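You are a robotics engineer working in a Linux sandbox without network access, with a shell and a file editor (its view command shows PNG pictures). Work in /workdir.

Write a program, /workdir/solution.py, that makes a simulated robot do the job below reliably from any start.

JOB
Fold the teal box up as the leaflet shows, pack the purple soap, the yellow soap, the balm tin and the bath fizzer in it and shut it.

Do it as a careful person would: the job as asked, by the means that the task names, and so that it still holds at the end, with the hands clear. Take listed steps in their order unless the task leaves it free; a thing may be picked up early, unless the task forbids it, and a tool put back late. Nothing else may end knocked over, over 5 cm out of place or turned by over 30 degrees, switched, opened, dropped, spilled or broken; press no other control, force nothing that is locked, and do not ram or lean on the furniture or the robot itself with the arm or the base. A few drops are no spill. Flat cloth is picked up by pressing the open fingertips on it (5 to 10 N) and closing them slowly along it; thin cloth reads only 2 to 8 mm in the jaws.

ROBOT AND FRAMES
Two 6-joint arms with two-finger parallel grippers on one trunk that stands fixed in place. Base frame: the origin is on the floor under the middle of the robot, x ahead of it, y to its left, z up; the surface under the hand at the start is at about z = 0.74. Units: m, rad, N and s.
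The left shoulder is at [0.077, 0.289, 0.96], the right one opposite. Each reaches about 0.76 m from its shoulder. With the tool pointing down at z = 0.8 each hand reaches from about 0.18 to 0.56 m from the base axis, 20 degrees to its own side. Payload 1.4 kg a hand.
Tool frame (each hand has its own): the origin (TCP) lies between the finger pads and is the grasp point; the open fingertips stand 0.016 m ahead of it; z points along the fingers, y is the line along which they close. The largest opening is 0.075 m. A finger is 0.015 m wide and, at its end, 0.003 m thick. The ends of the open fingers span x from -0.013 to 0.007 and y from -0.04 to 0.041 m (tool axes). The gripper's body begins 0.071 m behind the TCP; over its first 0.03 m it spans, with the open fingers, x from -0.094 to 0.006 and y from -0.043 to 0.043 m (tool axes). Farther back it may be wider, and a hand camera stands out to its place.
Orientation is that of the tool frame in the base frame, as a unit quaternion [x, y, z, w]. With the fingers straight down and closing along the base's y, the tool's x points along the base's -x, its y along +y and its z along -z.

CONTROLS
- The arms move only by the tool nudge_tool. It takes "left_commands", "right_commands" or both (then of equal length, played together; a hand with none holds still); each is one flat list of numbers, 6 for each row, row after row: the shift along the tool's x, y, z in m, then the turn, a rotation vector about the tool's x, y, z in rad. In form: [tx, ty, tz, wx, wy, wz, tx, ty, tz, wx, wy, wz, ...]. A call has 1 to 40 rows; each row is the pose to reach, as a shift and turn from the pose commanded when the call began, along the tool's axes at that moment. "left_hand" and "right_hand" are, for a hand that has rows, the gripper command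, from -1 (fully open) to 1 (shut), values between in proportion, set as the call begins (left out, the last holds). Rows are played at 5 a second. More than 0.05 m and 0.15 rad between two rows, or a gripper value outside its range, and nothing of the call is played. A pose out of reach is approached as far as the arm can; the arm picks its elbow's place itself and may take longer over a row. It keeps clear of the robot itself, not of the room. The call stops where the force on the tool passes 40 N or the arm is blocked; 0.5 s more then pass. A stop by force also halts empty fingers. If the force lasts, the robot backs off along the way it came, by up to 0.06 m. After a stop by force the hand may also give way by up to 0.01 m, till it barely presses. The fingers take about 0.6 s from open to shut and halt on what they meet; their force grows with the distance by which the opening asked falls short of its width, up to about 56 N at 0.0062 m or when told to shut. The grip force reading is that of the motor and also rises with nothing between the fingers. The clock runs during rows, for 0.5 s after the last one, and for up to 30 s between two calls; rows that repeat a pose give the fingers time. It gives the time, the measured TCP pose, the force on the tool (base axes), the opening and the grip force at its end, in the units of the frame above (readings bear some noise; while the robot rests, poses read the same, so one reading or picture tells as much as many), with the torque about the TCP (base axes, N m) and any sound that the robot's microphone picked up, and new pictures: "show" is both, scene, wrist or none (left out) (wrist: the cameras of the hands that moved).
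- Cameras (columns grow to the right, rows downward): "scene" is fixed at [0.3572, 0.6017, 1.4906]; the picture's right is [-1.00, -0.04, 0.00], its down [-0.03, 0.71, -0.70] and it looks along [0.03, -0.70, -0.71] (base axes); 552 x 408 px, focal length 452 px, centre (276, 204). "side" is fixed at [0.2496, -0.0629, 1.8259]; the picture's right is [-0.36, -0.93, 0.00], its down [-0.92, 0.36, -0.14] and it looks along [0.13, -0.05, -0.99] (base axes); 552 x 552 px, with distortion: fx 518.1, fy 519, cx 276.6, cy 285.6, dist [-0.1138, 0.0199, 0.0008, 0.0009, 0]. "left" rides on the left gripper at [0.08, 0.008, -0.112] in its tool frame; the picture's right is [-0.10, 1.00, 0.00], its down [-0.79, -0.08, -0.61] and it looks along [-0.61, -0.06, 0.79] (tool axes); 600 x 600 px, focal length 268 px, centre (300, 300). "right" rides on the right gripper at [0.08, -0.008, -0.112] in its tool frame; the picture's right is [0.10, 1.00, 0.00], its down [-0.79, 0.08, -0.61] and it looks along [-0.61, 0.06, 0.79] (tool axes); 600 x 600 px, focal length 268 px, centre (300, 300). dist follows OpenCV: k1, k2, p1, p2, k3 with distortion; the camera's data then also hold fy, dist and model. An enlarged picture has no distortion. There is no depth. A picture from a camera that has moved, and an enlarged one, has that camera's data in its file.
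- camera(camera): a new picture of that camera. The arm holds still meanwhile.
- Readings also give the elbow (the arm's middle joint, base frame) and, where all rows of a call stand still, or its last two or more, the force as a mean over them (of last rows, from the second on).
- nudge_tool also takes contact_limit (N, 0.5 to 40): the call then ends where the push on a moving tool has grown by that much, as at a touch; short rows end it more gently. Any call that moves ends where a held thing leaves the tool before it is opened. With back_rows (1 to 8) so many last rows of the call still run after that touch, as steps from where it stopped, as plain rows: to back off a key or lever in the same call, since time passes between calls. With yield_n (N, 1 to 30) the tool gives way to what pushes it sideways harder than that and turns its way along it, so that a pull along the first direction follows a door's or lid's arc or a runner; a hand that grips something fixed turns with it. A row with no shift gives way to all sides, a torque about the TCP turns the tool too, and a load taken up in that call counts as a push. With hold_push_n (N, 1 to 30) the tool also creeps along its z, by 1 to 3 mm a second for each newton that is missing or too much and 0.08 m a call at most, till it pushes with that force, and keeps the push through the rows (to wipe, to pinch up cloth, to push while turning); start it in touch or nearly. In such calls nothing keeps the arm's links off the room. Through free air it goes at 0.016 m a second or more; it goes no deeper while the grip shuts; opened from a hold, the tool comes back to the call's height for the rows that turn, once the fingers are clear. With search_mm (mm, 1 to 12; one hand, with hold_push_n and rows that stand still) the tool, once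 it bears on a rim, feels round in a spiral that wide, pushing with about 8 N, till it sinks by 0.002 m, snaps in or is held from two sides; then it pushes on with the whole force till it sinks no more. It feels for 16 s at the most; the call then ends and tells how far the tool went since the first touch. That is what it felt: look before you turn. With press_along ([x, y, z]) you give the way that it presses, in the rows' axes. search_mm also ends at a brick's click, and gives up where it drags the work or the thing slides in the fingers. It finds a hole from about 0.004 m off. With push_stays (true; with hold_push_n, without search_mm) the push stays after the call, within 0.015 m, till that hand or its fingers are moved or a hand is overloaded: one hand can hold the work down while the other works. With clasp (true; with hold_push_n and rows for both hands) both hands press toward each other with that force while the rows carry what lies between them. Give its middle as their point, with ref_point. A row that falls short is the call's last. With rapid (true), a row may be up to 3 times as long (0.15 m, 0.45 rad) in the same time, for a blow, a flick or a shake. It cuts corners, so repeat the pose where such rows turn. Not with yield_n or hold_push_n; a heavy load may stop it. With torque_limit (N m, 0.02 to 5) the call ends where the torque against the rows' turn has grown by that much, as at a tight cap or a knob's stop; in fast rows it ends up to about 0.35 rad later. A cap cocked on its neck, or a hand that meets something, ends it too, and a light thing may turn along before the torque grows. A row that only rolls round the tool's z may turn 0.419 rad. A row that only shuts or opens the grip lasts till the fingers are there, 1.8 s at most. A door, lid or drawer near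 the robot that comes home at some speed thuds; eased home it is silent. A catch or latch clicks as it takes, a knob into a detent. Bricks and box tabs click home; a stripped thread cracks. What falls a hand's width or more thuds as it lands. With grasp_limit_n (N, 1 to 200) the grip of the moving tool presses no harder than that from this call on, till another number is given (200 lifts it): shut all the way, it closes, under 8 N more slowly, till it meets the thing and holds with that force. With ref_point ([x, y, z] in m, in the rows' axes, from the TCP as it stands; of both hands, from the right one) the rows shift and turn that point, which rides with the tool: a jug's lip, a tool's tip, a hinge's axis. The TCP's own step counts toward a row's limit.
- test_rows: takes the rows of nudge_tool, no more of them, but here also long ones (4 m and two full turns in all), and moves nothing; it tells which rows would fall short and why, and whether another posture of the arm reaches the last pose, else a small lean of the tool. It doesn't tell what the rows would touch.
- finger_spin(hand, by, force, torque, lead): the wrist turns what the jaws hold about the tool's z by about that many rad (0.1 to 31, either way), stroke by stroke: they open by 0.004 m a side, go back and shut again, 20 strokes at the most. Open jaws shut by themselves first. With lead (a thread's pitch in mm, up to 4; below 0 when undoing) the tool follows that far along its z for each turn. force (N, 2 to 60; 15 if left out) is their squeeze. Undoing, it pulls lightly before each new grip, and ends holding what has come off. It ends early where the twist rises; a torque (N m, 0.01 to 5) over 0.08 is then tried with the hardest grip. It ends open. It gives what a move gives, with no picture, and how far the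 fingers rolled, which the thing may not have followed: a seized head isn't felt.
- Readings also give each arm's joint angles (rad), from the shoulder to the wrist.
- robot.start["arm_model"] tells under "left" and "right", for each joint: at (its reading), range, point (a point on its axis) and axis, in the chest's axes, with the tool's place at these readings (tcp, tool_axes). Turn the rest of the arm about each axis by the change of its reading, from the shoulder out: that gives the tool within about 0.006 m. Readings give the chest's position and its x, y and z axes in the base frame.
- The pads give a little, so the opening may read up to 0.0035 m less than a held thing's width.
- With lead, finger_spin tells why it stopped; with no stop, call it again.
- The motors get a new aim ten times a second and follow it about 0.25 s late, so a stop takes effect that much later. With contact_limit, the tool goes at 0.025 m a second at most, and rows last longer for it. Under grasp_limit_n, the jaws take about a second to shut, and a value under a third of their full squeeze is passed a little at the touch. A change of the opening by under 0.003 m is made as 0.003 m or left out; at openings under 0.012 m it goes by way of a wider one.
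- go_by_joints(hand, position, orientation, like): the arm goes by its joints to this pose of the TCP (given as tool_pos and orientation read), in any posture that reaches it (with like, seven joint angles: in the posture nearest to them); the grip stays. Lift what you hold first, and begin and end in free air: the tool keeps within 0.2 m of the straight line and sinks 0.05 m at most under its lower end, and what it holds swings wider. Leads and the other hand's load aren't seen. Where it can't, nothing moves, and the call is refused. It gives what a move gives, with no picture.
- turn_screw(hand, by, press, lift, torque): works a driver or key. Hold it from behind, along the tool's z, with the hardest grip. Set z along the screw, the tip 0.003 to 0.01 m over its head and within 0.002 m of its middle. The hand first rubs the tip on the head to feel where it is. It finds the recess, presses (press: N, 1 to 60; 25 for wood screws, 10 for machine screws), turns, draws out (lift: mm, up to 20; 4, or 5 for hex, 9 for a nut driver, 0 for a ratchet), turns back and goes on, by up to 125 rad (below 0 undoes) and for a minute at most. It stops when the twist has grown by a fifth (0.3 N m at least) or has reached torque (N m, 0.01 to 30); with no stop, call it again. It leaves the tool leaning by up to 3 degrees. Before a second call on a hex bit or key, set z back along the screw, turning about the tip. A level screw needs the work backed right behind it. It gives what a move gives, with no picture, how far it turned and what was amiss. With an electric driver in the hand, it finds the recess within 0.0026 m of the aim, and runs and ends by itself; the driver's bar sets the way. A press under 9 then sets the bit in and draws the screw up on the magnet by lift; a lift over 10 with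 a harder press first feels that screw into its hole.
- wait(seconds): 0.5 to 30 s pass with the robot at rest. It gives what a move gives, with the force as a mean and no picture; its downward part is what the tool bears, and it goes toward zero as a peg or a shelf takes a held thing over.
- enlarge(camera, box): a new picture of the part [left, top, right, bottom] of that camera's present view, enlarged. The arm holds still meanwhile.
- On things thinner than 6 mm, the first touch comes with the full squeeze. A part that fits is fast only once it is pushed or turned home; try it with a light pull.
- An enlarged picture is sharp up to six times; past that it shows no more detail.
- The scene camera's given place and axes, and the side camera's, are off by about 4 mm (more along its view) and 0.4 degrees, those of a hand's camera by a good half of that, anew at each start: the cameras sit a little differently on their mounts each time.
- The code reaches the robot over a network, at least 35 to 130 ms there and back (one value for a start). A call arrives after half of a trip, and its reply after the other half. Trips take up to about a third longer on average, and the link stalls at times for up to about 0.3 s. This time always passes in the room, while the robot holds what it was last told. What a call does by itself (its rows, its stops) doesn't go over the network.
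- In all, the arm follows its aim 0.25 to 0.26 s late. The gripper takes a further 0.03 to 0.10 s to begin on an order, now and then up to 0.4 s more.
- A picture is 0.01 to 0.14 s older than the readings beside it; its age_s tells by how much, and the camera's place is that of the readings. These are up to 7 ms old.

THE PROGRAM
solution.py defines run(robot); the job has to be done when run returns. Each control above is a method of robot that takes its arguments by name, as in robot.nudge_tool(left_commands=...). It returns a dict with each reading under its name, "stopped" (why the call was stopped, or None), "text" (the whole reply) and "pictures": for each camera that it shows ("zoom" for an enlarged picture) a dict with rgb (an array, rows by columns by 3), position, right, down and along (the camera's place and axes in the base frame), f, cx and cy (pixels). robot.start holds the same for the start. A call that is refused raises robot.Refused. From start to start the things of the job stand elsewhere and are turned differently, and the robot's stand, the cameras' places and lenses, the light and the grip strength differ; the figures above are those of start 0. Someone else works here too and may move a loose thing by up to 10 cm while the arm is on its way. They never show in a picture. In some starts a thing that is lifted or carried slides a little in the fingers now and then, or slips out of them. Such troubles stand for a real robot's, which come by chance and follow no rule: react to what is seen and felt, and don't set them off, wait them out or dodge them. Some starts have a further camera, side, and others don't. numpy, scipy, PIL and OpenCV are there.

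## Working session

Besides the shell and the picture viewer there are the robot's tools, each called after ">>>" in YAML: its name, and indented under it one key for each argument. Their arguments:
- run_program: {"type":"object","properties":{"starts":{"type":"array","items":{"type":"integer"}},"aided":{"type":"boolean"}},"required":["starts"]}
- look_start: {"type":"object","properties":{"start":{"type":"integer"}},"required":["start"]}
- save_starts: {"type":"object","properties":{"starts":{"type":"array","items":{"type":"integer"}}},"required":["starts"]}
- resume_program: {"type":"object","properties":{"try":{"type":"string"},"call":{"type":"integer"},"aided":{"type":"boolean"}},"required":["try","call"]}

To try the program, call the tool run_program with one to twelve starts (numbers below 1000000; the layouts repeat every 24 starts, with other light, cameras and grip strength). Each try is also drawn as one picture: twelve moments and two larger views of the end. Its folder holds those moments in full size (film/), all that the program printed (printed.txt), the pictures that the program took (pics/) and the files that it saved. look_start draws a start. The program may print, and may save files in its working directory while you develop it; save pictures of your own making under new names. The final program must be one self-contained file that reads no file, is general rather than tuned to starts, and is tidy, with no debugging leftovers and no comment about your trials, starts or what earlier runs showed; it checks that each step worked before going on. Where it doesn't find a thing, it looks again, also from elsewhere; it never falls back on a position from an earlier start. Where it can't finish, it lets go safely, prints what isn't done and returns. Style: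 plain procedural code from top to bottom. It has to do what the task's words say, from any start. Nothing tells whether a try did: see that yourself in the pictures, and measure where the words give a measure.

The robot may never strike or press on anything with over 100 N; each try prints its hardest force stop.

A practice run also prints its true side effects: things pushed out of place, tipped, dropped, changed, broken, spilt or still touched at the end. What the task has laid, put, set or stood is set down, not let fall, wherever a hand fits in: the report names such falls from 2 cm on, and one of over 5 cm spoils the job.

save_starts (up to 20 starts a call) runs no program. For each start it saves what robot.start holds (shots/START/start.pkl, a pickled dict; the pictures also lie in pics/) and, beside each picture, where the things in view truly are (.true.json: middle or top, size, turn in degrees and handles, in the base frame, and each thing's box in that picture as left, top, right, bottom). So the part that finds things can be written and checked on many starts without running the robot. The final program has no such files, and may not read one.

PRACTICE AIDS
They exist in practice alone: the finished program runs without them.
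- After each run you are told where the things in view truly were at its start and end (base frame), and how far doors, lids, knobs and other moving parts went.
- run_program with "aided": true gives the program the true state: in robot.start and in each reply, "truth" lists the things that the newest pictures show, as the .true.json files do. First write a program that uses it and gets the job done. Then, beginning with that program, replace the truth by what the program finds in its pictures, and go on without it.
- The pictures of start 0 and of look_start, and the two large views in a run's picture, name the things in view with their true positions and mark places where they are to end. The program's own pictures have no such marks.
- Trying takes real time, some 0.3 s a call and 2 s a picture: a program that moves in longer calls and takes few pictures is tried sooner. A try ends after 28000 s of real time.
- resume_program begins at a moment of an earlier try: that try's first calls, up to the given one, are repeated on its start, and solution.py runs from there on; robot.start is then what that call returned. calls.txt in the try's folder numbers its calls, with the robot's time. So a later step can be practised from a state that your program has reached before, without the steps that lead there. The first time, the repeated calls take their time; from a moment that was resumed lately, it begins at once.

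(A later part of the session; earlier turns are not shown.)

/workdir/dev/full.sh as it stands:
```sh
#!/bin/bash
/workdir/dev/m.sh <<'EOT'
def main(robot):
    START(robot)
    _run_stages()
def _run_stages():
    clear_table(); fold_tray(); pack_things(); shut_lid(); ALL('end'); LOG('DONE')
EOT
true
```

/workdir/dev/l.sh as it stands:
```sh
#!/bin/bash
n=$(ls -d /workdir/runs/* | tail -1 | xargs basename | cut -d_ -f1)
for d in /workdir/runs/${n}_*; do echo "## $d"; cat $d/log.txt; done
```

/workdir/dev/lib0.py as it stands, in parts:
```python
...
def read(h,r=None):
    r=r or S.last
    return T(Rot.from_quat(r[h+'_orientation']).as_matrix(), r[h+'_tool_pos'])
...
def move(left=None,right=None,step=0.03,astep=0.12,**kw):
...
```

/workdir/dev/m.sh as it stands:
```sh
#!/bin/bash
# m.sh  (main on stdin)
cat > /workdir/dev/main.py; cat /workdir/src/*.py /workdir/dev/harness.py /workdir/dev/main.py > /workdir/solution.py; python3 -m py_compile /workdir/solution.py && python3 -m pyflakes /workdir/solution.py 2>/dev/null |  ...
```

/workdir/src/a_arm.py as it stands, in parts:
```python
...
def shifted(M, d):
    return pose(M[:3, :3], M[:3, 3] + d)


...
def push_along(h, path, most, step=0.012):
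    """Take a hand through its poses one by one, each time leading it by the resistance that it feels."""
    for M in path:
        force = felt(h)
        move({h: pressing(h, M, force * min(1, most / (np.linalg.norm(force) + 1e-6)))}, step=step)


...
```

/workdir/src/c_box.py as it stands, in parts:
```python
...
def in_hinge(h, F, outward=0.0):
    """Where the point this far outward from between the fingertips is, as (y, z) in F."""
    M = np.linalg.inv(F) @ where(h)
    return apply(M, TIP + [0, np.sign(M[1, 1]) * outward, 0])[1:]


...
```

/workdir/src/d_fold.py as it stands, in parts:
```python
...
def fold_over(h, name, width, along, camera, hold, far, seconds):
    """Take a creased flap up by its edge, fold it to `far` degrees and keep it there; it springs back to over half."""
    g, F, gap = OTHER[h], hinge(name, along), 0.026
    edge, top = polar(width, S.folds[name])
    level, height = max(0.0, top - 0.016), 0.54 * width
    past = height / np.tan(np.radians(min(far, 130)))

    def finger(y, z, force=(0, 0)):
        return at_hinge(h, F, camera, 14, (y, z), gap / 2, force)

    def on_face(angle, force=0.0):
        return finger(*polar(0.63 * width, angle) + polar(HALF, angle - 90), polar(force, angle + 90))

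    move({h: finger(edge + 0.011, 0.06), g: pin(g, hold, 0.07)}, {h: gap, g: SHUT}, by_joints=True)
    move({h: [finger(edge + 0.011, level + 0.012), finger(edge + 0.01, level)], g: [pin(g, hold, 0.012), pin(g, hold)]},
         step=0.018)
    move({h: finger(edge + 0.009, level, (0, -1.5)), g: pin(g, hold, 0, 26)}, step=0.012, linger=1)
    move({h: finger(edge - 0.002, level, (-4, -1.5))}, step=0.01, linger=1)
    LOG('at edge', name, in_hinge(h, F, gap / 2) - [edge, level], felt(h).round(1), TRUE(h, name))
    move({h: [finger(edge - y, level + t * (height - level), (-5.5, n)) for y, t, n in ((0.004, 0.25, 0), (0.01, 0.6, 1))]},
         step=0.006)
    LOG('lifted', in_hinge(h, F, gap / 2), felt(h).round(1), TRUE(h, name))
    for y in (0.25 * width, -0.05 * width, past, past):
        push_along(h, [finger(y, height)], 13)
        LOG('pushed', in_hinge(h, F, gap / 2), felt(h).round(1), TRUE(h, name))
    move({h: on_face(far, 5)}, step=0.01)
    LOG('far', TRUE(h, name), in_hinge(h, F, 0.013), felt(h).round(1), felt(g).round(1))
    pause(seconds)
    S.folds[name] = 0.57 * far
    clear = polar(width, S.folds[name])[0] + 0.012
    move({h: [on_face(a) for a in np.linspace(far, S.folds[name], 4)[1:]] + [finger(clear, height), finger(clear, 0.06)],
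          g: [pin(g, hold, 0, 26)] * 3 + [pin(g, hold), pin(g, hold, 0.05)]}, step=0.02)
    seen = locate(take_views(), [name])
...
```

>>> resume_program:
  try: "110_start0"
  call: 364
  aided: true

```text
start 0: the program ran to its end; ended at 735 s after 139 calls; force stops 0; side effects: none; picture: runs/111_start0/film.png
truly, at the start (base frame, m): teal box middle [0.394, 0.01, 0.741], turned -111.0 degrees; purple soap middle [0.426, 0.179, 0.751], turned 137.0 degrees; teal box inside top [0.396, 0.009, 0.743], turned -111.0 degrees; yellow soap middle [0.253, -0.265, 0.751], turned -175.0 degrees; balm tin middle [0.245, 0.231, 0.75], turned 130.0 degrees; bath fizzer middle [0.486, -0.266, 0.752], turned 159.0 degrees; teal box left front ear middle [0.34, 0.151, 0.741], turned to -0.0 degrees (shut 90.0, open 0.0); teal box wall top middle [0.279, 0.054, 0.741], turned to -0.0 degrees (shut 90.0, open 0.0); teal box front wall middle [0.302, 0.045, 0.741], turned to -0.0 degrees (shut 90.0, open 0.0); teal box inner wall middle [0.256, 0.062, 0.741], turned to 0.0 degrees (shut 90.0, open 0.0); teal box left side middle [0.434, 0.116, 0.741], turned to 0.0 degrees (shut 90.0, open 0.0); teal box right side middle [0.354, -0.096, 0.741], turned to 0.0 degrees (shut 90.0, open 0.0); teal box right front ear middle [0.26, -0.06, 0.741], turned to -0.0 degrees (shut 90.0, open 0.0); teal box right back ear middle [0.445, -0.13, 0.741], turned to 0.0 degrees (shut 90.0, open 0.0); teal box left back ear middle [0.525, 0.081, 0.741], turned to 0.0 degrees (shut 90.0, open 0.0); teal box back wall middle [0.486, -0.025, 0.741], turned to -0.0 degrees (shut 90.0, open 0.0)
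truly, at the end (base frame, m): teal box middle [0.376, -0.063, 0.741], turned 0.0 degrees; purple soap middle [0.334, -0.028, 0.754], turned -180.0 degrees; teal box inside top [0.376, -0.061, 0.743], turned 0.0 degrees; yellow soap middle [0.334, -0.082, 0.754], turned -179.0 degrees; balm tin middle [0.414, -0.026, 0.753], turned -168.0 degrees; bath fizzer middle [0.411, -0.082, 0.755], turned 76.0 degrees; teal box lid flap middle [0.374, 0.207, 0.757], turned to 63.3 degrees (shut 90.0, open 0.0); teal box lid middle [0.375, 0.128, 0.741], turned to 0.0 degrees (shut 90.0, open 0.0); teal box right lid wing middle [0.459, 0.131, 0.758], turned to 100.8 degrees (shut 90.0, open 0.0); teal box left lid wing middle [0.29, 0.13, 0.758], turned to 98.4 degrees (shut 90.0, open 0.0); teal box back wall middle [0.375, 0.035, 0.741], turned to -0.0 degrees (shut 90.0, open 0.0); teal box wall top middle [0.376, -0.137, 0.785], turned to 86.6 degrees (shut 90.0, open 0.0); teal box left front ear middle [0.311, -0.137, 0.763], turned to 89.5 degrees (shut 90.0, open 0.0); teal box right back ear middle [0.443, 0.012, 0.763], turned to 85.2 degrees (shut 90.0, open 0.0); teal box left back ear middle [0.308, 0.013, 0.763], turned to 81.5 degrees (shut 90.0, open 0.0); teal box front wall middle [0.376, -0.14, 0.763], turned to 89.3 degrees (shut 90.0, open 0.0)
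truly, parts that move: teal box left front ear turns from 90 (shut) to 0 (open) degrees: -0 at the start, -2.1 to 149.2 on the way, 89.5 at the end; teal box wall top turns from 90 (shut) to 0 (open) degrees: -0 at the start, -0 to 98.3 on the way, 86.6 at the end; teal box front wall turns from 90 (shut) to 0 (open) degrees: -0 at the start, -0 to 91.3 on the way, 89.3 at the end; teal box inner wall turns from 90 (shut) to 0 (open) degrees: 0 at the start, 0 to 109.1 on the way, 92.5 at the end; teal box left side turns from 90 (shut) to 0 (open) degrees: 0 at the start, 0 to 135.3 on the way, 88.9 at the end; teal box right side turns from 90 (shut) to 0 (open) degrees: 0 at the start, 0 to 134.5 on the way, 88.9 at the end; teal box right front ear turns from 90 (shut) to 0 (open) degrees: -0 at the start, -0.7 to 156.3 on the way, 89.5 at the end; teal box right back ear turns from 90 (shut) to 0 (open) degrees: 0 at the start, -0.7 to 148.9 on the way, 85.2 at the end
```

>>> resume_program:
  try: "106_start30"
  call: 89
  aided: true

```text
start 30: the program ran to its end; ended at 242 s after 104 calls; force stops 0; side effects: none; picture: runs/112_start30/film.png
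truly, at the start (base frame, m): teal box middle [0.436, -0.015, 0.741], turned -96.0 degrees; purple soap middle [0.405, 0.209, 0.751], turned -13.0 degrees; teal box inside top [0.438, -0.015, 0.743], turned -96.0 degrees; yellow soap middle [0.422, -0.248, 0.751], turned -63.0 degrees; balm tin middle [0.595, 0.199, 0.75], turned 30.0 degrees; bath fizzer middle [0.31, -0.252, 0.752], turned 74.0 degrees; teal box right front ear middle [0.325, -0.117, 0.741], turned to -0.0 degrees (shut 90.0, open 0.0); teal box left front ear middle [0.348, 0.108, 0.741], turned to -0.0 degrees (shut 90.0, open 0.0); teal box wall top middle [0.314, -0.002, 0.741], turned to -0.0 degrees (shut 90.0, open 0.0); teal box front wall middle [0.338, -0.004, 0.741], turned to -0.0 degrees (shut 90.0, open 0.0); teal box inner wall middle [0.289, 0.001, 0.741], turned to 0.0 degrees (shut 90.0, open 0.0); teal box right side middle [0.424, -0.127, 0.741], turned to 0.0 degrees (shut 90.0, open 0.0); teal box left side middle [0.448, 0.098, 0.741], turned to 0.0 degrees (shut 90.0, open 0.0); teal box right back ear middle [0.521, -0.137, 0.741], turned to 0.0 degrees (shut 90.0, open 0.0); teal box back wall middle [0.534, -0.025, 0.741], turned to -0.0 degrees (shut 90.0, open 0.0); teal box left back ear middle [0.545, 0.087, 0.741], turned to 0.0 degrees (shut 90.0, open 0.0)
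truly, at the end (base frame, m): teal box middle [0.392, 0.058, 0.742], turned -94.0 degrees; purple soap middle [0.306, 0.432, 0.751], turned -2.0 degrees; teal box inside top [0.393, 0.058, 0.743], turned -94.0 degrees; yellow soap middle [0.364, -0.377, 0.751], turned -2.0 degrees; balm tin middle [0.399, 0.427, 0.75], turned 61.0 degrees; bath fizzer middle [0.267, -0.374, 0.752], turned 45.0 degrees; teal box right side middle [0.385, -0.043, 0.761], turned to 62.3 degrees (shut 90.0, open 0.0); teal box left side middle [0.398, 0.153, 0.763], turned to 79.9 degrees (shut 90.0, open 0.0); teal box right front ear middle [0.285, -0.037, 0.761], turned to 0.0 degrees (shut 90.0, open 0.0); teal box left back ear middle [0.495, 0.148, 0.762], turned to -1.4 degrees (shut 90.0, open 0.0); teal box right back ear middle [0.483, -0.049, 0.76], turned to 0.1 degrees (shut 90.0, open 0.0); teal box left front ear middle [0.298, 0.16, 0.763], turned to -1.4 degrees (shut 90.0, open 0.0); teal box back wall middle [0.49, 0.052, 0.742], turned to 0.0 degrees (shut 90.0, open 0.0); teal box front wall middle [0.293, 0.064, 0.742], turned to 0.1 degrees (shut 90.0, open 0.0); teal box wall top middle [0.269, 0.066, 0.742], turned to -0.0 degrees (shut 90.0, open 0.0); teal box inner wall middle [0.244, 0.068, 0.742], turned to -0.0 degrees (shut 90.0, open 0.0)
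truly, parts that move: teal box right front ear turns from 90 (shut) to 0 (open) degrees: -0 at the start, -0 to -0 on the way, 0 at the end; teal box left front ear turns from 90 (shut) to 0 (open) degrees: -0 at the start, -1.6 to -0 on the way, -1.4 at the end; teal box wall top turns from 90 (shut) to 0 (open) degrees: -0 at the start, -0 to -0 on the way, -0 at the end; teal box front wall turns from 90 (shut) to 0 (open) degrees: -0 at the start, -0 to 0.2 on the way, 0.1 at the end; teal box inner wall turns from 90 (shut) to 0 (open) degrees: 0 at the start, 0 to 0 on the way, -0 at the end; teal box right side turns from 90 (shut) to 0 (open) degrees: 0 at the start, 0 to 117.7 on the way, 62.3 at the end; teal box left side turns from 90 (shut) to 0 (open) degrees: 0 at the start, 0 to 135.2 on the way, 79.9 at the end; teal box right back ear turns from 90 (shut) to 0 (open) degrees: 0 at the start, 0 to 0.1 on the way, 0.1 at the end
```

```bash
cd /workdir; cat runs/11[12]*/log.txt | grep -v "found\|LOOK True" | cut -c1-150
```

```text
551 ## from [(np.float64(0.00033166247903558505), '110_start0/ck_packed'), (np.float64(0.33886241906799797), '091_start8/ck_lock_front')]
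564 squeezed right wing 0.065 15.2 [ 0.0308 -0.0045]
566 rolled 0.059 10.6 rw=42.2
571 creased rw=16.0
591 at edge right wing [-0.0049 -0.001 ] [-3.8 -0.4 -1.5] rw=13.5
592 lifted [0.023 0.009] [-5.4 -0.4  1.4] rw=30.4
593 pushed [0.0166 0.0182] [-6.4 -0.8  1.4] rw=48.9
594 pushed [0.0001 0.0241] [-6.5 -1.4 -0.6] rw=78.3
596 pushed [-0.0192  0.0207] [-6.  -1.8 -1. ] rw=127.7
596 pushed [-0.0209  0.0193] [-5.3 -1.9 -0.9] rw=129.8
598 far rw=172.0 [-0.0286  0.0041] [-0.8  0.1 -4.1] [  0.   -0.9 -23.9]
607 set right wing True 107.6 [ 0.3732 -0.0598  1.6013] rw=101.1
629 squeezed left wing 0.067 15.4 [ 0.0365 -0.0026]
631 rolled 0.061 11.7 lw=43.2
636 creased lw=17.7
653 at edge left wing [-0.0021 -0.0005] [ 4.4  0.2 -2.4] lw=14.2
655 lifted [0.0233 0.0128] [ 6.9  0.2 -1.2] lw=38.1
656 pushed [0.0191 0.0165] [ 9.4  1.  -2.3] lw=47.0
657 pushed [-0.0082  0.0198] [ 8.3 -0.  -0.8] lw=108.7
658 pushed [-0.0213  0.0188] [ 6.9 -0.6  0.9] lw=137.0
659 pushed [-0.0267  0.0217] [ 5.4 -1.2  1.1] lw=140.2
661 far lw=165.5 [-0.0297  0.0086] [ 0.   0.  -4.2] [  0.4  -1.2 -24. ]
670 set left wing True 104.987 [ 0.3737 -0.0627  1.5935] lw=98.5
686 squeezed tuck 0.064 13.9 [ 0.0374 -0.0036]
688 rolled 0.058 11.0 tuck=43.9
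692 creased tuck=17.0
694 drag right [ 0.3753 -0.1514  0.7763] 34.983
702 gripped 0.009
720 at edge tuck [-0.0031 -0.0017] [ 0.1 -3.6 -1.4] tuck=14.1
722 lifted [0.0234 0.0132] [ 0.8 -5.7 -0.9] tuck=41.6
723 pushed [0.0145 0.0197] [ 1.3 -7.4 -1.5] tuck=61.5
724 pushed [-0.0053  0.0205] [ 1.4 -6.8 -0.4] tuck=103.5
724 pushed [-0.0094  0.0212] [ 1.6 -6.5 -0.2] tuck=112.7
725 pushed [-0.012   0.0224] [ 1.6 -5.8  0.1] tuck=115.5
727 far tuck=114.0 [-0.0118  0.0222] [ 0.  -3.6 -0.1] [  0.3  -1.6 -23.9]
731 set tuck True 68.381 [ 0.3745 -0.0603  1.571 ] tuck=63.3
125 ## from [(np.float64(0.00031622776601682065), '106_start30/ck_cleared'), (np.float64(0.014535129858381035), '110_start29/ck_cleared')]
148 squeezed left side 0.066 14.9 [ 0.0456 -0.0061]
150 rolled 0.058 8.2 ls=42.6
154 creased ls=13.4
177 squeezed right side 0.066 14.8 [ 0.0435 -0.0051]
179 rolled 0.06 9.3 rs=42.4
183 creased rs=13.4
194 at edge left side [-0.0031 -0.0022] [ 0.  -3.7 -1.2] ls=14.0
196 lifted [0.0296 0.0159] [-0.1 -5.2  0.1] ls=40.4
197 pushed [0.017  0.0253] [ 0.1 -7.1 -1. ] ls=62.2
198 pushed [-0.007  0.026] [ 0.2 -6.5 -0.8] ls=103.5
199 pushed [-0.0251  0.0245] [-0.1 -5.3 -0. ] ls=134.2
200 pushed [-0.0259  0.0249] [-0.2 -4.1  0.8] ls=133.9
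201 far ls=135.2 [-0.0242  0.0219] [ 0.2 -3.1 -5.1] [ -1.6  -2.  -22.9]
213 set left side True 80.913 [ 0.3934  0.0606 -0.0362] ls=79.9
222 at edge right side [-0.0084 -0.0011] [ 0.1  2.1 -0.5] rs=12.5
224 lifted [0.0274 0.013 ] [0.5 4.1 0.8] rs=32.4
226 pushed [0.0225 0.0198] [0.6 5.7 0.7] rs=42.8
226 pushed [-0.0011  0.0264] [1.1 6.2 0.1] rs=79.0
228 pushed [-0.0175  0.024 ] [ 1.3  6.3 -0.3] rs=115.6
228 pushed [-0.0188  0.0235] [ 1.6  6.2 -0.5] rs=117.7
230 far rs=108.1 [-0.012   0.0145] [ 0.1  3.9 -3.7] [  0.8  -0.3 -24.4]
241 set right side True 70.947 [ 0.3878  0.0635 -0.0277] rs=62.3
```

```bash
cd /workdir; python3 - <<'EOF'
p='src/d_fold.py'; s=open(p).read()
s=s.replace('''    move({h: [finger(edge - y, level + t''','''    if not level:
        F = shifted(F, F[:3, 1] * np.clip(in_hinge(h, F, gap / 2)[0] - edge, -0.009, 0.003))
    move({h: [finger(edge - y, level + t''')
s=s.replace('''    for y in (0.25 * width, -0.05 * width, past, past):
        push_along(h, [finger(y, height)], 13)
''','''    for y, most in ((0.3 * width, 13), (0, 13), (past / 2, 8), (past, 6)):
        push_along(h, [finger(y, height)], most)
''')
s=s.replace("0.54 * width","0.52 * width")
open(p,'w').write(s)
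EOF
dev/full.sh; sed -n '/checkpoint lock_front/,/checkpoint packed/p' runs/110_start30/log.txt | cut -c1-170;  sed -n '/checkpoint fold_side/,/checkpoint fold_ears/p' runs/110_start3/log.txt | cut -c1-170
```

```text
530 == checkpoint lock_front call 374
532 found [ 0.3734 -0.0615  1.5813] {}
541 gripped bath fizzer [ 0.2806 -0.37   -0.0464] 0 162 181 0.045
547 down bath fizzer 0.045 [ 0.3283 -0.0815  0.7558] [ 0.4 -0.5  0.2]
551 lies bath fizzer 0.004
552 found [ 0.3732 -0.0614  1.5799] {}
557 !!FAILED pack ['yellow soap'] the yellow soap has been moved
562 found [ 0.3733 -0.0615  1.58  ] {}
567 !!FAILED pack ['yellow soap'] the yellow soap has been moved
573 found [ 0.3732 -0.0613  1.5801] {}
583 gripped yellow soap [ 0.3363 -0.4466 -0.0048] 0 180 181 0.042
583 !!STOP 419 stopped in row 11 (right hand): the held thing left the tool; the commanded pose is now the measured one []
587 !!FAILED pack ['yellow soap'] a move was cut short
594 found [ 0.3731 -0.0614  1.5791] {}
598 !!UNSEEN yellow soap
601 !!FAILED pack ['yellow soap'] the yellow soap has been moved
606 found [ 0.373  -0.0615  1.5804] {}
616 gripped yellow soap [ 0.3658 -0.3458 -0.0038] 0 180 181 0.042
622 down yellow soap 0.042 [ 0.4051 -0.0813  0.7605] [ 0.2  0.1 -1.6]
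625 lies yellow soap 0.005
627 found [ 0.3731 -0.0614  1.5805] {}
638 gripped balm tin [0.3847 0.4391 0.0472] 0 203 181 0.042
644 down balm tin 0.042 [ 0.3278 -0.0335  0.7563] [ 0.7  0.2 -0. ]
648 lies balm tin 0.006
650 found [ 0.3728 -0.0612  1.5814] {}
660 gripped purple soap [0.2897 0.4403 0.0108] 0 181 181 0.042
667 down purple soap 0.042 [ 0.4048 -0.0322  0.7567] [ 0.8 -0.2 -0.5]
671 lies purple soap 0.009
671 == checkpoint packed call 482
254 == checkpoint fold_side call 190
256 found [0.3898 0.0616 0.0683] {'left side': 83, 'left back ear': -1, 'left front ear': -1}
305 found [0.3901 0.063  0.0643] {'left side': 75, 'left back ear': 85, 'left front ear': 85}
305 ears lbe=82.9 lfe=85.7 ls=73.5 rbe=-1.1 rfe=-1.0 rs=80.5 [[0.392, 0.061, 0.742], -87.0, 0]
307 found [0.3901 0.0629 0.0643] {'right side': 81, 'right back ear': 0, 'right front ear': -1}
328 !!LIMIT right joint 3 9.2 call 222 fold_ears
331 !!LIMIT right joint 3 3.7 call 223 fold_ears
357 found [0.3903 0.0635 0.0656] {'right side': 74, 'right back ear': 85, 'right front ear': 87}
357 ears lbe=82.9 lfe=85.6 ls=73.5 rfe=88.6 rs=72.2 [[0.392, 0.061, 0.742], -87.0, 0]
357 == checkpoint fold_ears call 234
```

>>> run_program:
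  starts: [25,27,29,30,33,35]
  aided: true

```text
start 25: the program ran to its end; ended at 915 s after 621 calls; force stops 0; side effects: none; picture: runs/113_start25/film.png
truly, at the start (base frame, m): teal box middle [0.417, 0.082, 0.741], turned -86.0 degrees; purple soap middle [0.517, 0.274, 0.751], turned 9.0 degrees; teal box inside top [0.418, 0.082, 0.743], turned -86.0 degrees; yellow soap middle [0.409, -0.383, 0.751], turned 153.0 degrees; balm tin middle [0.338, 0.294, 0.75], turned -80.0 degrees; bath fizzer middle [0.62, -0.145, 0.752], turned -24.0 degrees; teal box left front ear middle [0.309, 0.188, 0.741], turned to -0.0 degrees (shut 90.0, open 0.0); teal box left side middle [0.409, 0.194, 0.741], turned to 0.0 degrees (shut 90.0, open 0.0); teal box front wall middle [0.319, 0.075, 0.741], turned to -0.0 degrees (shut 90.0, open 0.0); teal box wall top middle [0.294, 0.074, 0.741], turned to -0.0 degrees (shut 90.0, open 0.0); teal box inner wall middle [0.269, 0.072, 0.741], turned to 0.0 degrees (shut 90.0, open 0.0); teal box left back ear middle [0.507, 0.2, 0.741], turned to 0.0 degrees (shut 90.0, open 0.0); teal box back wall middle [0.515, 0.088, 0.741], turned to -0.0 degrees (shut 90.0, open 0.0); teal box right front ear middle [0.324, -0.038, 0.741], turned to -0.0 degrees (shut 90.0, open 0.0); teal box right side middle [0.424, -0.031, 0.741], turned to 0.0 degrees (shut 90.0, open 0.0); teal box left lid wing middle [0.604, 0.197, 0.741], turned to 0.0 degrees (shut 90.0, open 0.0)
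truly, at the end (base frame, m): teal box middle [0.383, -0.058, 0.741], turned 3.0 degrees; purple soap middle [0.344, -0.026, 0.754], turned 3.0 degrees; teal box inside top [0.383, -0.056, 0.743], turned 3.0 degrees; yellow soap middle [0.42, -0.075, 0.754], turned -177.0 degrees; balm tin middle [0.422, -0.021, 0.753], turned -86.0 degrees; bath fizzer middle [0.344, -0.081, 0.755], turned -115.0 degrees; teal box right lid wing middle [0.464, 0.141, 0.757], turned to 76.0 degrees (shut 90.0, open 0.0); teal box lid middle [0.373, 0.133, 0.741], turned to 0.0 degrees (shut 90.0, open 0.0); teal box lid flap middle [0.369, 0.222, 0.742], turned to 0.2 degrees (shut 90.0, open 0.0); teal box right back ear middle [0.447, 0.023, 0.763], turned to 81.1 degrees (shut 90.0, open 0.0); teal box back wall middle [0.378, 0.041, 0.741], turned to -0.0 degrees (shut 90.0, open 0.0); teal box left lid wing middle [0.27, 0.131, 0.742], turned to 0.3 degrees (shut 90.0, open 0.0); teal box left back ear middle [0.311, 0.016, 0.763], turned to 82.1 degrees (shut 90.0, open 0.0); teal box wall top middle [0.386, -0.131, 0.785], turned to 90.3 degrees (shut 90.0, open 0.0); teal box left front ear middle [0.322, -0.134, 0.763], turned to 89.5 degrees (shut 90.0, open 0.0); teal box right side middle [0.474, -0.053, 0.763], turned to 89.1 degrees (shut 90.0, open 0.0)
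truly, parts that move: teal box left front ear turns from 90 (shut) to 0 (open) degrees: -0 at the start, -2.1 to 150.7 on the way, 89.5 at the end; teal box left side turns from 90 (shut) to 0 (open) degrees: 0 at the start, 0 to 135.4 on the way, 89.1 at the end; teal box front wall turns from 90 (shut) to 0 (open) degrees: -0 at the start, -0 to 91.5 on the way, 89.3 at the end; teal box wall top turns from 90 (shut) to 0 (open) degrees: -0 at the start, -0 to 97.9 on the way, 90.3 at the end; teal box inner wall turns from 90 (shut) to 0 (open) degrees: 0 at the start, 0 to 109.9 on the way, 88.8 at the end; teal box left back ear turns from 90 (shut) to 0 (open) degrees: 0 at the start, -2.1 to 143.3 on the way, 82.1 at the end; teal box back wall turns from 90 (shut) to 0 (open) degrees: -0 at the start, -1 to 0.4 on the way, -0 at the end; teal box right front ear turns from 90 (shut) to 0 (open) degrees: -0 at the start, -0.1 to 153.6 on the way, 89.5 at the end

start 27: the program ran to its end; ended at 1028 s after 703 calls; force stops 0; side effects: none; picture: runs/113_start27/film.png
truly, at the start (base frame, m): teal box middle [0.385, 0.051, 0.741], turned -48.0 degrees; purple soap middle [0.44, 0.322, 0.751], turned -97.0 degrees; teal box inside top [0.386, 0.052, 0.743], turned -48.0 degrees; yellow soap middle [0.382, -0.248, 0.751], turned 100.0 degrees; balm tin middle [0.271, 0.351, 0.75], turned -93.0 degrees; bath fizzer middle [0.502, -0.255, 0.752], turned -157.0 degrees; teal box inner wall middle [0.275, -0.048, 0.741], turned to 0.0 degrees (shut 90.0, open 0.0); teal box wall top middle [0.293, -0.032, 0.741], turned to -0.0 degrees (shut 90.0, open 0.0); teal box front wall middle [0.312, -0.015, 0.741], turned to -0.0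 degrees (shut 90.0, open 0.0); teal box left back ear middle [0.381, 0.2, 0.741], turned to 0.0 degrees (shut 90.0, open 0.0); teal box right front ear middle [0.386, -0.1, 0.741], turned to -0.0 degrees (shut 90.0, open 0.0); teal box left side middle [0.309, 0.135, 0.741], turned to 0.0 degrees (shut 90.0, open 0.0); teal box left front ear middle [0.234, 0.067, 0.741], turned to -0.0 degrees (shut 90.0, open 0.0); teal box left lid wing middle [0.459, 0.258, 0.741], turned to 0.0 degrees (shut 90.0, open 0.0); teal box right side middle [0.461, -0.033, 0.741], turned to 0.0 degrees (shut 90.0, open 0.0); teal box back wall middle [0.458, 0.117, 0.741], turned to -0.0 degrees (shut 90.0, open 0.0)
truly, at the end (base frame, m): teal box middle [0.376, -0.073, 0.741], turned -1.0 degrees; purple soap middle [0.339, -0.038, 0.754], turned 178.0 degrees; teal box inside top [0.376, -0.072, 0.743], turned -1.0 degrees; yellow soap middle [0.41, -0.09, 0.754], turned 180.0 degrees; balm tin middle [0.416, -0.035, 0.753], turned -137.0 degrees; bath fizzer middle [0.334, -0.091, 0.755], turned 116.0 degrees; teal box wall top middle [0.375, -0.147, 0.785], turned to 88.4 degrees (shut 90.0, open 0.0); teal box left front ear middle [0.31, -0.146, 0.763], turned to 89.5 degrees (shut 90.0, open 0.0); teal box left lid wing middle [0.29, -0.068, 0.767], turned to 95.1 degrees (shut 90.0, open 0.0); teal box lid middle [0.376, -0.066, 0.784], turned to 93.6 degrees (shut 90.0, open 0.0); teal box left side middle [0.284, -0.072, 0.763], turned to 89.2 degrees (shut 90.0, open 0.0); teal box lid flap middle [0.375, -0.139, 0.765], turned to 85.9 degrees (shut 90.0, open 0.0); teal box inner wall middle [0.375, -0.143, 0.764], turned to 90.7 degrees (shut 90.0, open 0.0); teal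 box front wall middle [0.375, -0.15, 0.763], turned to 89.3 degrees (shut 90.0, open 0.0); teal box left back ear middle [0.309, 0.001, 0.763], turned to 89.3 degrees (shut 90.0, open 0.0); teal box back wall middle [0.377, 0.004, 0.763], turned to 87.2 degrees (shut 90.0, open 0.0)
truly, parts that move: teal box inner wall turns from 90 (shut) to 0 (open) degrees: 0 at the start, 0 to 109.2 on the way, 90.7 at the end; teal box wall top turns from 90 (shut) to 0 (open) degrees: -0 at the start, -0 to 97.6 on the way, 88.4 at the end; teal box front wall turns from 90 (shut) to 0 (open) degrees: -0 at the start, -0 to 91.4 on the way, 89.3 at the end; teal box left back ear turns from 90 (shut) to 0 (open) degrees: 0 at the start, -0.8 to 144.5 on the way, 89.3 at the end; teal box right front ear turns from 90 (shut) to 0 (open) degrees: -0 at the start, -8.2 to 153.3 on the way, 89.5 at the end; teal box left side turns from 90 (shut) to 0 (open) degrees: 0 at the start, 0 to 134.6 on the way, 89.2 at the end; teal box left front ear turns from 90 (shut) to 0 (open) degrees: -0 at the start, -0.9 to 147.8 on the way, 89.5 at the end; teal box left lid wing turns from 90 (shut) to 0 (open) degrees: 0 at the start, 0 to 162 on the way, 95.1 at the end

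start 29: the program ran to its end; ended at 935 s after 648 calls; force stops 0; side effects: none; picture: runs/113_start29/film.png
truly, at the start (base frame, m): teal box middle [0.311, 0.036, 0.741], turned -113.0 degrees; purple soap middle [0.261, 0.307, 0.751], turned -16.0 degrees; teal box inside top [0.313, 0.036, 0.743], turned -113.0 degrees; yellow soap middle [0.245, -0.38, 0.751], turned 60.0 degrees; balm tin middle [0.509, 0.145, 0.75], turned 39.0 degrees; bath fizzer middle [0.232, -0.254, 0.752], turned 128.0 degrees; teal box right lid wing middle [0.449, -0.135, 0.741], turned to 0.0 degrees (shut 90.0, open 0.0); teal box right back ear middle [0.357, -0.106, 0.741], turned to 0.0 degrees (shut 90.0, open 0.0); teal box front wall middle [0.221, 0.075, 0.741], turned to -0.0 degrees (shut 90.0, open 0.0); teal box wall top middle [0.198, 0.085, 0.741], turned to -0.0 degrees (shut 90.0, open 0.0); teal box inner wall middle [0.176, 0.095, 0.741], turned to 0.0 degrees (shut 90.0, open 0.0); teal box left front ear middle [0.264, 0.18, 0.741], turned to -0.0 degrees (shut 90.0, open 0.0); teal box right side middle [0.267, -0.068, 0.741], turned to 0.0 degrees (shut 90.0, open 0.0); teal box left side middle [0.356, 0.14, 0.741], turned to 0.0 degrees (shut 90.0, open 0.0); teal box lid middle [0.487, -0.039, 0.741], turned to 0.0 degrees (shut 90.0, open 0.0); leaflet middle [0.594, -0.39, 0.873], turned -78.0 degrees
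truly, at the end (base frame, m): teal box middle [0.371, -0.089, 0.741], turned -1.0 degrees; purple soap middle [0.335, -0.055, 0.754], turned 0.0 degrees; teal box inside top [0.371, -0.087, 0.743], turned -1.0 degrees; yellow soap middle [0.407, -0.107, 0.754], turned 0.0 degrees; balm tin middle [0.411, -0.053, 0.753], turned 128.0 degrees; bath fizzer middle [0.331, -0.109, 0.755], turned 62.0 degrees; teal box wall top middle [0.37, -0.162, 0.785], turned to 89.3 degrees (shut 90.0, open 0.0); teal box left lid wing middle [0.287, -0.085, 0.767], turned to 97.9 degrees (shut 90.0, open 0.0); teal box lid middle [0.372, -0.084, 0.783], turned to 91.4 degrees (shut 90.0, open 0.0); teal box left side middle [0.28, -0.087, 0.763], turned to 89.2 degrees (shut 90.0, open 0.0); teal box lid flap middle [0.37, -0.155, 0.764], turned to 88.8 degrees (shut 90.0, open 0.0); teal box inner wall middle [0.37, -0.158, 0.763], turned to 89.8 degrees (shut 90.0, open 0.0); teal box front wall middle [0.37, -0.165, 0.763], turned to 89.3 degrees (shut 90.0, open 0.0); teal box left back ear middle [0.305, -0.014, 0.763], turned to 89.5 degrees (shut 90.0, open 0.0); teal box back wall middle [0.373, -0.012, 0.763], turned to 89.9 degrees (shut 90.0, open 0.0); teal box right lid wing middle [0.456, -0.087, 0.767], turned to 98.8 degrees (shut 90.0, open 0.0)
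truly, parts that move: teal box right lid wing turns from 90 (shut) to 0 (open) degrees: 0 at the start, 0 to 172 on the way, 98.8 at the end; teal box right back ear turns from 90 (shut) to 0 (open) degrees: 0 at the start, -1.3 to 144.7 on the way, 89.5 at the end; teal box front wall turns from 90 (shut) to 0 (open) degrees: -0 at the start, -0 to 92.1 on the way, 89.3 at the end; teal box wall top turns from 90 (shut) to 0 (open) degrees: -0 at the start, -0 to 97.6 on the way, 89.3 at the end; teal box inner wall turns from 90 (shut) to 0 (open) degrees: 0 at the start, 0 to 109.1 on the way, 89.8 at the end; teal box left front ear turns from 90 (shut) to 0 (open) degrees: -0 at the start, -2.5 to 149.1 on the way, 89.5 at the end; teal box right side turns from 90 (shut) to 0 (open) degrees: 0 at the start, 0 to 134.9 on the way, 89.2 at the end; teal box left side turns from 90 (shut) to 0 (open) degrees: 0 at the start, 0 to 135.6 on the way, 89.2 at the end

start 30: the program ran to its end; ended at 853 s after 614 calls; force stops 0; side effects: none; picture: runs/113_start30/film.png
truly, at the start (base frame, m): teal box middle [0.436, -0.015, 0.741], turned -96.0 degrees; purple soap middle [0.405, 0.209, 0.751], turned -13.0 degrees; teal box inside top [0.438, -0.015, 0.743], turned -96.0 degrees; yellow soap middle [0.422, -0.248, 0.751], turned -63.0 degrees; balm tin middle [0.595, 0.199, 0.75], turned 30.0 degrees; bath fizzer middle [0.31, -0.252, 0.752], turned 74.0 degrees; teal box right front ear middle [0.325, -0.117, 0.741], turned to -0.0 degrees (shut 90.0, open 0.0); teal box left front ear middle [0.348, 0.108, 0.741], turned to -0.0 degrees (shut 90.0, open 0.0); teal box wall top middle [0.314, -0.002, 0.741], turned to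 -0.0 degrees (shut 90.0, open 0.0); teal box front wall middle [0.338, -0.004, 0.741], turned to -0.0 degrees (shut 90.0, open 0.0); teal box inner wall middle [0.289, 0.001, 0.741], turned to 0.0 degrees (shut 90.0, open 0.0); teal box right side middle [0.424, -0.127, 0.741], turned to 0.0 degrees (shut 90.0, open 0.0); teal box left side middle [0.448, 0.098, 0.741], turned to 0.0 degrees (shut 90.0, open 0.0); teal box right back ear middle [0.521, -0.137, 0.741], turned to 0.0 degrees (shut 90.0, open 0.0); teal box back wall middle [0.534, -0.025, 0.741], turned to -0.0 degrees (shut 90.0, open 0.0); teal box left back ear middle [0.545, 0.087, 0.741], turned to 0.0 degrees (shut 90.0, open 0.0)
truly, at the end (base frame, m): teal box middle [0.371, -0.083, 0.741], turned -2.0 degrees; purple soap middle [0.413, -0.046, 0.754], turned -2.0 degrees; teal box inside top [0.371, -0.081, 0.743], turned -2.0 degrees; yellow soap middle [0.329, -0.101, 0.754], turned -3.0 degrees; balm tin middle [0.336, -0.045, 0.753], turned 33.0 degrees; bath fizzer middle [0.409, -0.103, 0.755], turned 62.0 degrees; teal box wall top middle [0.369, -0.157, 0.784], turned to 90.9 degrees (shut 90.0, open 0.0); teal box left front ear middle [0.304, -0.154, 0.763], turned to 89.5 degrees (shut 90.0, open 0.0); teal box left lid wing middle [0.286, -0.076, 0.766], turned to 96.1 degrees (shut 90.0, open 0.0); teal box left side middle [0.28, -0.08, 0.763], turned to 89.4 degrees (shut 90.0, open 0.0); teal box lid middle [0.372, -0.077, 0.782], turned to 94.2 degrees (shut 90.0, open 0.0); teal box inner wall middle [0.369, -0.153, 0.763], turned to 88.2 degrees (shut 90.0, open 0.0); teal box front wall middle [0.368, -0.16, 0.763], turned to 89.3 degrees (shut 90.0, open 0.0); teal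 box lid flap middle [0.369, -0.149, 0.762], turned to 85.5 degrees (shut 90.0, open 0.0); teal box left back ear middle [0.307, -0.007, 0.763], turned to 89.4 degrees (shut 90.0, open 0.0); teal box right front ear middle [0.433, -0.159, 0.763], turned to 89.5 degrees (shut 90.0, open 0.0)
truly, parts that move: teal box right front ear turns from 90 (shut) to 0 (open) degrees: -0 at the start, -10.4 to 148.8 on the way, 89.5 at the end; teal box left front ear turns from 90 (shut) to 0 (open) degrees: -0 at the start, -3.1 to 149.2 on the way, 89.5 at the end; teal box wall top turns from 90 (shut) to 0 (open) degrees: -0 at the start, -0 to 97.9 on the way, 90.9 at the end; teal box front wall turns from 90 (shut) to 0 (open) degrees: -0 at the start, -0 to 90.9 on the way, 89.3 at the end; teal box inner wall turns from 90 (shut) to 0 (open) degrees: 0 at the start, 0 to 108.8 on the way, 88.2 at the end; teal box right side turns from 90 (shut) to 0 (open) degrees: 0 at the start, 0 to 139.3 on the way, 89.4 at the end; teal box left side turns from 90 (shut) to 0 (open) degrees: 0 at the start, 0 to 135.9 on the way, 89.4 at the end; teal box right back ear turns from 90 (shut) to 0 (open) degrees: 0 at the start, -10.4 to 153.8 on the way, 89.4 at the end

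start 33: the program ran to its end; ended at 947 s after 629 calls; force stops 0; side effects: none; picture: runs/113_start33/film.png
truly, at the start (base frame, m): teal box middle [0.341, 0.027, 0.741], turned -99.0 degrees; purple soap middle [0.293, 0.328, 0.751], turned -101.0 degrees; teal box inside top [0.343, 0.027, 0.743], turned -99.0 degrees; yellow soap middle [0.368, -0.214, 0.751], turned -84.0 degrees; balm tin middle [0.311, 0.23, 0.75], turned -78.0 degrees; bath fizzer middle [0.491, -0.164, 0.752], turned 17.0 degrees; teal box right side middle [0.323, -0.085, 0.741], turned to 0.0 degrees (shut 90.0, open 0.0); teal box right back ear middle [0.419, -0.1, 0.741], turned to 0.0 degrees (shut 90.0, open 0.0); teal box right front ear middle [0.224, -0.068, 0.741], turned to -0.0 degrees (shut 90.0, open 0.0); teal box left front ear middle [0.261, 0.155, 0.741], turned to -0.0 degrees (shut 90.0, open 0.0); teal box left side middle [0.36, 0.139, 0.741], turned to 0.0 degrees (shut 90.0, open 0.0); teal box back wall middle [0.438, 0.011, 0.741], turned to -0.0 degrees (shut 90.0, open 0.0); teal box front wall middle [0.244, 0.043, 0.741], turned to -0.0 degrees (shut 90.0, open 0.0); teal box wall top middle [0.22, 0.047, 0.741], turned to -0.0 degrees (shut 90.0, open 0.0); teal box right lid wing middle [0.516, -0.106, 0.741], turned to 0.0 degrees (shut 90.0, open 0.0); teal box inner wall middle [0.196, 0.051, 0.741], turned to 0.0 degrees (shut 90.0, open 0.0)
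truly, at the end (base frame, m): teal box middle [0.37, -0.053, 0.741], turned 3.0 degrees; purple soap middle [0.331, -0.019, 0.754], turned -176.0 degrees; teal box inside top [0.37, -0.051, 0.743], turned 3.0 degrees; yellow soap middle [0.406, -0.07, 0.754], turned -177.0 degrees; balm tin middle [0.406, -0.016, 0.753], turned -57.0 degrees; bath fizzer middle [0.331, -0.076, 0.755], turned -70.0 degrees; teal box right lid wing middle [0.453, 0.147, 0.756], turned to 63.0 degrees (shut 90.0, open 0.0); teal box lid middle [0.359, 0.138, 0.742], turned to 0.0 degrees (shut 90.0, open 0.0); teal box lid flap middle [0.353, 0.226, 0.742], turned to 0.1 degrees (shut 90.0, open 0.0); teal box right back ear middle [0.433, 0.027, 0.763], turned to 83.9 degrees (shut 90.0, open 0.0); teal box back wall middle [0.364, 0.045, 0.741], turned to -0.0 degrees (shut 90.0, open 0.0); teal box wall top middle [0.375, -0.126, 0.785], turned to 82.9 degrees (shut 90.0, open 0.0); teal box left lid wing middle [0.255, 0.135, 0.742], turned to 0.4 degrees (shut 90.0, open 0.0); teal box right side middle [0.462, -0.047, 0.763], turned to 88.7 degrees (shut 90.0, open 0.0); teal box left back ear middle [0.298, 0.019, 0.763], turned to 82.3 degrees (shut 90.0, open 0.0); teal box left front ear middle [0.31, -0.13, 0.764], turned to 89.5 degrees (shut 90.0, open 0.0)
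truly, parts that move: teal box right side turns from 90 (shut) to 0 (open) degrees: 0 at the start, 0 to 134.8 on the way, 88.7 at the end; teal box right back ear turns from 90 (shut) to 0 (open) degrees: 0 at the start, -1.3 to 146.2 on the way, 83.9 at the end; teal box right front ear turns from 90 (shut) to 0 (open) degrees: -0 at the start, -1.3 to 154 on the way, 89.5 at the end; teal box left front ear turns from 90 (shut) to 0 (open) degrees: -0 at the start, -0.9 to 148.6 on the way, 89.5 at the end; teal box left side turns from 90 (shut) to 0 (open) degrees: 0 at the start, 0 to 134.7 on the way, 88.7 at the end; teal box back wall turns from 90 (shut) to 0 (open) degrees: -0 at the start, -1 to 0.3 on the way, -0 at the end; teal box front wall turns from 90 (shut) to 0 (open) degrees: -0 at the start, -0 to 89.9 on the way, 89.3 at the end; teal box wall top turns from 90 (shut) to 0 (open) degrees: -0 at the start, -0 to 97.5 on the way, 82.9 at the end

start 35: the program ran to its end; ended at 927 s after 624 calls; force stops 0; side effects: none; picture: runs/113_start35/film.png
truly, at the start (base frame, m): teal box middle [0.41, 0.029, 0.741], turned -126.0 degrees; purple soap middle [0.366, 0.385, 0.751], turned -16.0 degrees; teal box inside top [0.411, 0.028, 0.743], turned -126.0 degrees; yellow soap middle [0.262, -0.207, 0.751], turned 79.0 degrees; balm tin middle [0.326, 0.269, 0.75], turned -158.0 degrees; bath fizzer middle [0.43, -0.182, 0.752], turned -51.0 degrees; teal box left front ear middle [0.396, 0.179, 0.741], turned to -0.0 degrees (shut 90.0, open 0.0); teal box right side middle [0.343, -0.062, 0.741], turned to 0.0 degrees (shut 90.0, open 0.0); teal box wall top middle [0.31, 0.102, 0.741], turned to -0.0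 degrees (shut 90.0, open 0.0); teal box inner wall middle [0.291, 0.116, 0.741], turned to 0.0 degrees (shut 90.0, open 0.0); teal box front wall middle [0.331, 0.087, 0.741], turned to -0.0 degrees (shut 90.0, open 0.0); teal box right back ear middle [0.422, -0.12, 0.741], turned to 0.0 degrees (shut 90.0, open 0.0); teal box right front ear middle [0.262, -0.003, 0.741], turned to -0.0 degrees (shut 90.0, open 0.0); teal box left side middle [0.477, 0.12, 0.741], turned to 0.0 degrees (shut 90.0, open 0.0); teal box back wall middle [0.489, -0.029, 0.741], turned to -0.0 degrees (shut 90.0, open 0.0); teal box right lid wing middle [0.506, -0.169, 0.741], turned to 0.0 degrees (shut 90.0, open 0.0)
truly, at the end (base frame, m): teal box middle [0.38, -0.056, 0.741], turned 3.0 degrees; purple soap middle [0.419, -0.019, 0.754], turned 4.0 degrees; teal box inside top [0.38, -0.054, 0.743], turned 3.0 degrees; yellow soap middle [0.343, -0.08, 0.754], turned 4.0 degrees; balm tin middle [0.341, -0.025, 0.753], turned -146.0 degrees; bath fizzer middle [0.415, -0.074, 0.755], turned -106.0 degrees; teal box right lid wing middle [0.461, 0.143, 0.757], turned to 72.9 degrees (shut 90.0, open 0.0); teal box lid middle [0.37, 0.135, 0.742], turned to 0.1 degrees (shut 90.0, open 0.0); teal box lid flap middle [0.365, 0.223, 0.742], turned to 0.1 degrees (shut 90.0, open 0.0); teal box right back ear middle [0.443, 0.023, 0.763], turned to 84.4 degrees (shut 90.0, open 0.0); teal box back wall middle [0.375, 0.042, 0.741], turned to -0.0 degrees (shut 90.0, open 0.0); teal box left lid wing middle [0.266, 0.132, 0.742], turned to 0.4 degrees (shut 90.0, open 0.0); teal box left back ear middle [0.308, 0.017, 0.763], turned to 81.2 degrees (shut 90.0, open 0.0); teal box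 right side middle [0.472, -0.051, 0.763], turned to 89.2 degrees (shut 90.0, open 0.0); teal box wall top middle [0.384, -0.13, 0.784], turned to 90.9 degrees (shut 90.0, open 0.0); teal box left front ear middle [0.32, -0.133, 0.763], turned to 89.5 degrees (shut 90.0, open 0.0)
truly, parts that move: teal box left front ear turns from 90 (shut) to 0 (open) degrees: -0 at the start, -4.2 to 150.4 on the way, 89.5 at the end; teal box right side turns from 90 (shut) to 0 (open) degrees: 0 at the start, 0 to 134.7 on the way, 89.2 at the end; teal box wall top turns from 90 (shut) to 0 (open) degrees: -0 at the start, -0 to 97.9 on the way, 90.9 at the end; teal box inner wall turns from 90 (shut) to 0 (open) degrees: 0 at the start, 0 to 107.4 on the way, 88.2 at the end; teal box front wall turns from 90 (shut) to 0 (open) degrees: -0 at the start, -0 to 89.8 on the way, 89.3 at the end; teal box right back ear turns from 90 (shut) to 0 (open) degrees: 0 at the start, -1.1 to 149.5 on the way, 84.4 at the end; teal box right front ear turns from 90 (shut) to 0 (open) degrees: -0 at the start, -1.1 to 155.2 on the way, 89.5 at the end; teal box left side turns from 90 (shut) to 0 (open) degrees: 0 at the start, 0 to 136.4 on the way, 89.2 at the end
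```

```bash
cd /workdir; dev/l.sh | grep "##\|!!\| end \|DONE\|Failed" | grep -v "LOOK True\|heard: click" | cut -c1-200; dev/l.sh | grep "creased\| set " | sed 's/.* \([a-z]*=[-0-9.]*\)$/\1/' | tr '\n' ' '
```

```text
## /workdir/runs/113_start25
536 !!FAILED pack ['balm tin'] the balm tin is not between the fingers
548 !!FAILED pack ['balm tin'] the balm tin has been moved
640 !!FAILED fold_flap ['right wing'] the right wing does not stay in
686 !!FAILED fold_flap ['right wing'] the right wing does not stay in
731 !!FAILED fold_flap ['right wing'] the right wing does not stay in
777 !!FAILED fold_flap ['right wing'] the right wing does not stay in
823 !!FAILED fold_flap ['right wing'] the right wing does not stay in
869 !!FAILED fold_flap ['right wing'] the right wing does not stay in
915 !!FAILED fold_flap ['right wing'] the right wing does not stay in
    clear_table(); fold_tray(); pack_things(); shut_lid(); ALL('end'); LOG('DONE')
    raise Failed(f'the {name} does not stay in')
<run_path>.Failed: the right wing does not stay in
## /workdir/runs/113_start27
752 !!FAILED fold_flap ['left wing'] the left wing does not stay in
795 !!FAILED fold_flap ['left wing'] the left wing does not stay in
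1026 end bw=87.2 fw=89.3 iw=90.7 lbe=89.3 lfe=89.5 ls=89.2 lw=95.1 lid=93.6 tuck=85.9 wt=88.4 [[0.376, -0.073, 0.741], -1.0, 0]
1026 DONE
## /workdir/runs/113_start29
77 !!FAILED park ['balm tin'] the balm tin has been moved
723 !!FAILED fold_flap ['left wing'] the left wing does not stay in
934 end bw=89.9 fw=89.3 iw=89.8 lbe=89.5 ls=89.2 lw=97.9 lid=91.4 rw=98.8 tuck=88.8 wt=89.3 [[0.371, -0.089, 0.741], -1.0, 0]
934 DONE
## /workdir/runs/113_start30
68 !!STOP 54 stopped in row 5 (left hand): the held thing left the tool; the commanded pose is now the measured one []
70 !!FAILED park ['purple soap'] a move was cut short
77 !!FAILED park ['purple soap'] the purple soap has been moved
852 end fw=89.3 iw=88.2 lbe=89.4 lfe=89.5 ls=89.4 lw=96.1 lid=94.2 rfe=89.5 tuck=85.5 wt=90.9 [[0.371, -0.083, 0.741], -2.0, 0]
852 DONE
## /workdir/runs/113_start33
617 !!LIMIT left joint 4 -0.7 call 410 fold_over
652 !!FAILED fold_flap ['right wing'] the right wing does not stay in
698 !!FAILED fold_flap ['right wing'] the right wing does not stay in
745 !!FAILED fold_flap ['right wing'] the right wing does not stay in
792 !!FAILED fold_flap ['right wing'] the right wing does not stay in
839 !!FAILED fold_flap ['right wing'] the right wing does not stay in
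900 !!FAILED fold_flap ['right wing'] the right wing does not stay in
947 !!FAILED fold_flap ['right wing'] the right wing does not stay in
    clear_table(); fold_tray(); pack_things(); shut_lid(); ALL('end'); LOG('DONE')
    raise Failed(f'the {name} does not stay in')
<run_path>.Failed: the right wing does not stay in
## /workdir/runs/113_start35
650 !!FAILED fold_flap ['right wing'] the right wing does not stay in
696 !!FAILED fold_flap ['right wing'] the right wing does not stay in
742 !!FAILED fold_flap ['right wing'] the right wing does not stay in
788 !!FAILED fold_flap ['right wing'] the right wing does not stay in
834 !!FAILED fold_flap ['right wing'] the right wing does not stay in
880 !!FAILED fold_flap ['right wing'] the right wing does not stay in
926 !!FAILED fold_flap ['right wing'] the right wing does not stay in
    clear_table(); fold_tray(); pack_things(); shut_lid(); ALL('end'); LOG('DONE')
    raise Failed(f'the {name} does not stay in')
<run_path>.Failed: the right wing does not stay in
ls=17.4 rs=13.5 ls=80.1 rs=79.0 rw=9.2 rw=65.8 rw=76.0 rw=76.0 rw=76.0 rw=76.0 rw=76.0 rw=76.0 ls=14.6 rs=10.4 ls=79.7 rs=82.1 rw=17.7 rw=101.5 lw=17.4 lw=19.0 lw=22.5 lw=95.1 tuck=18.7 tuck=62.9 ls=14.4 rs=13.0 ls=80.2 rs=79.9 rw=15.1 rw=101.4 lw=17.4 lw=55.9 lw=98.0 tuck=18.6 tuck=68.6 ls=14.5 rs=12.5 ls=80.4 rs=82.6 rw=14.8 rw=101.3 lw=16.2 lw=96.1 tuck=16.6 tuck=62.7 ls=13.9 rs=13.5 ls=79.7 rs=79.8 rw=7.4 rw=60.5 rw=63.0 rw=63.0 rw=63.0 rw=63.0 rw=63.0 rw=63.0 ls=14.2 rs=12.5 ls=80.7 rs=79.8 rw=6.9 rw=64.2 rw=72.9 rw=72.9 rw=72.9 rw=72.9 rw=72.9 rw=72.9 
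```

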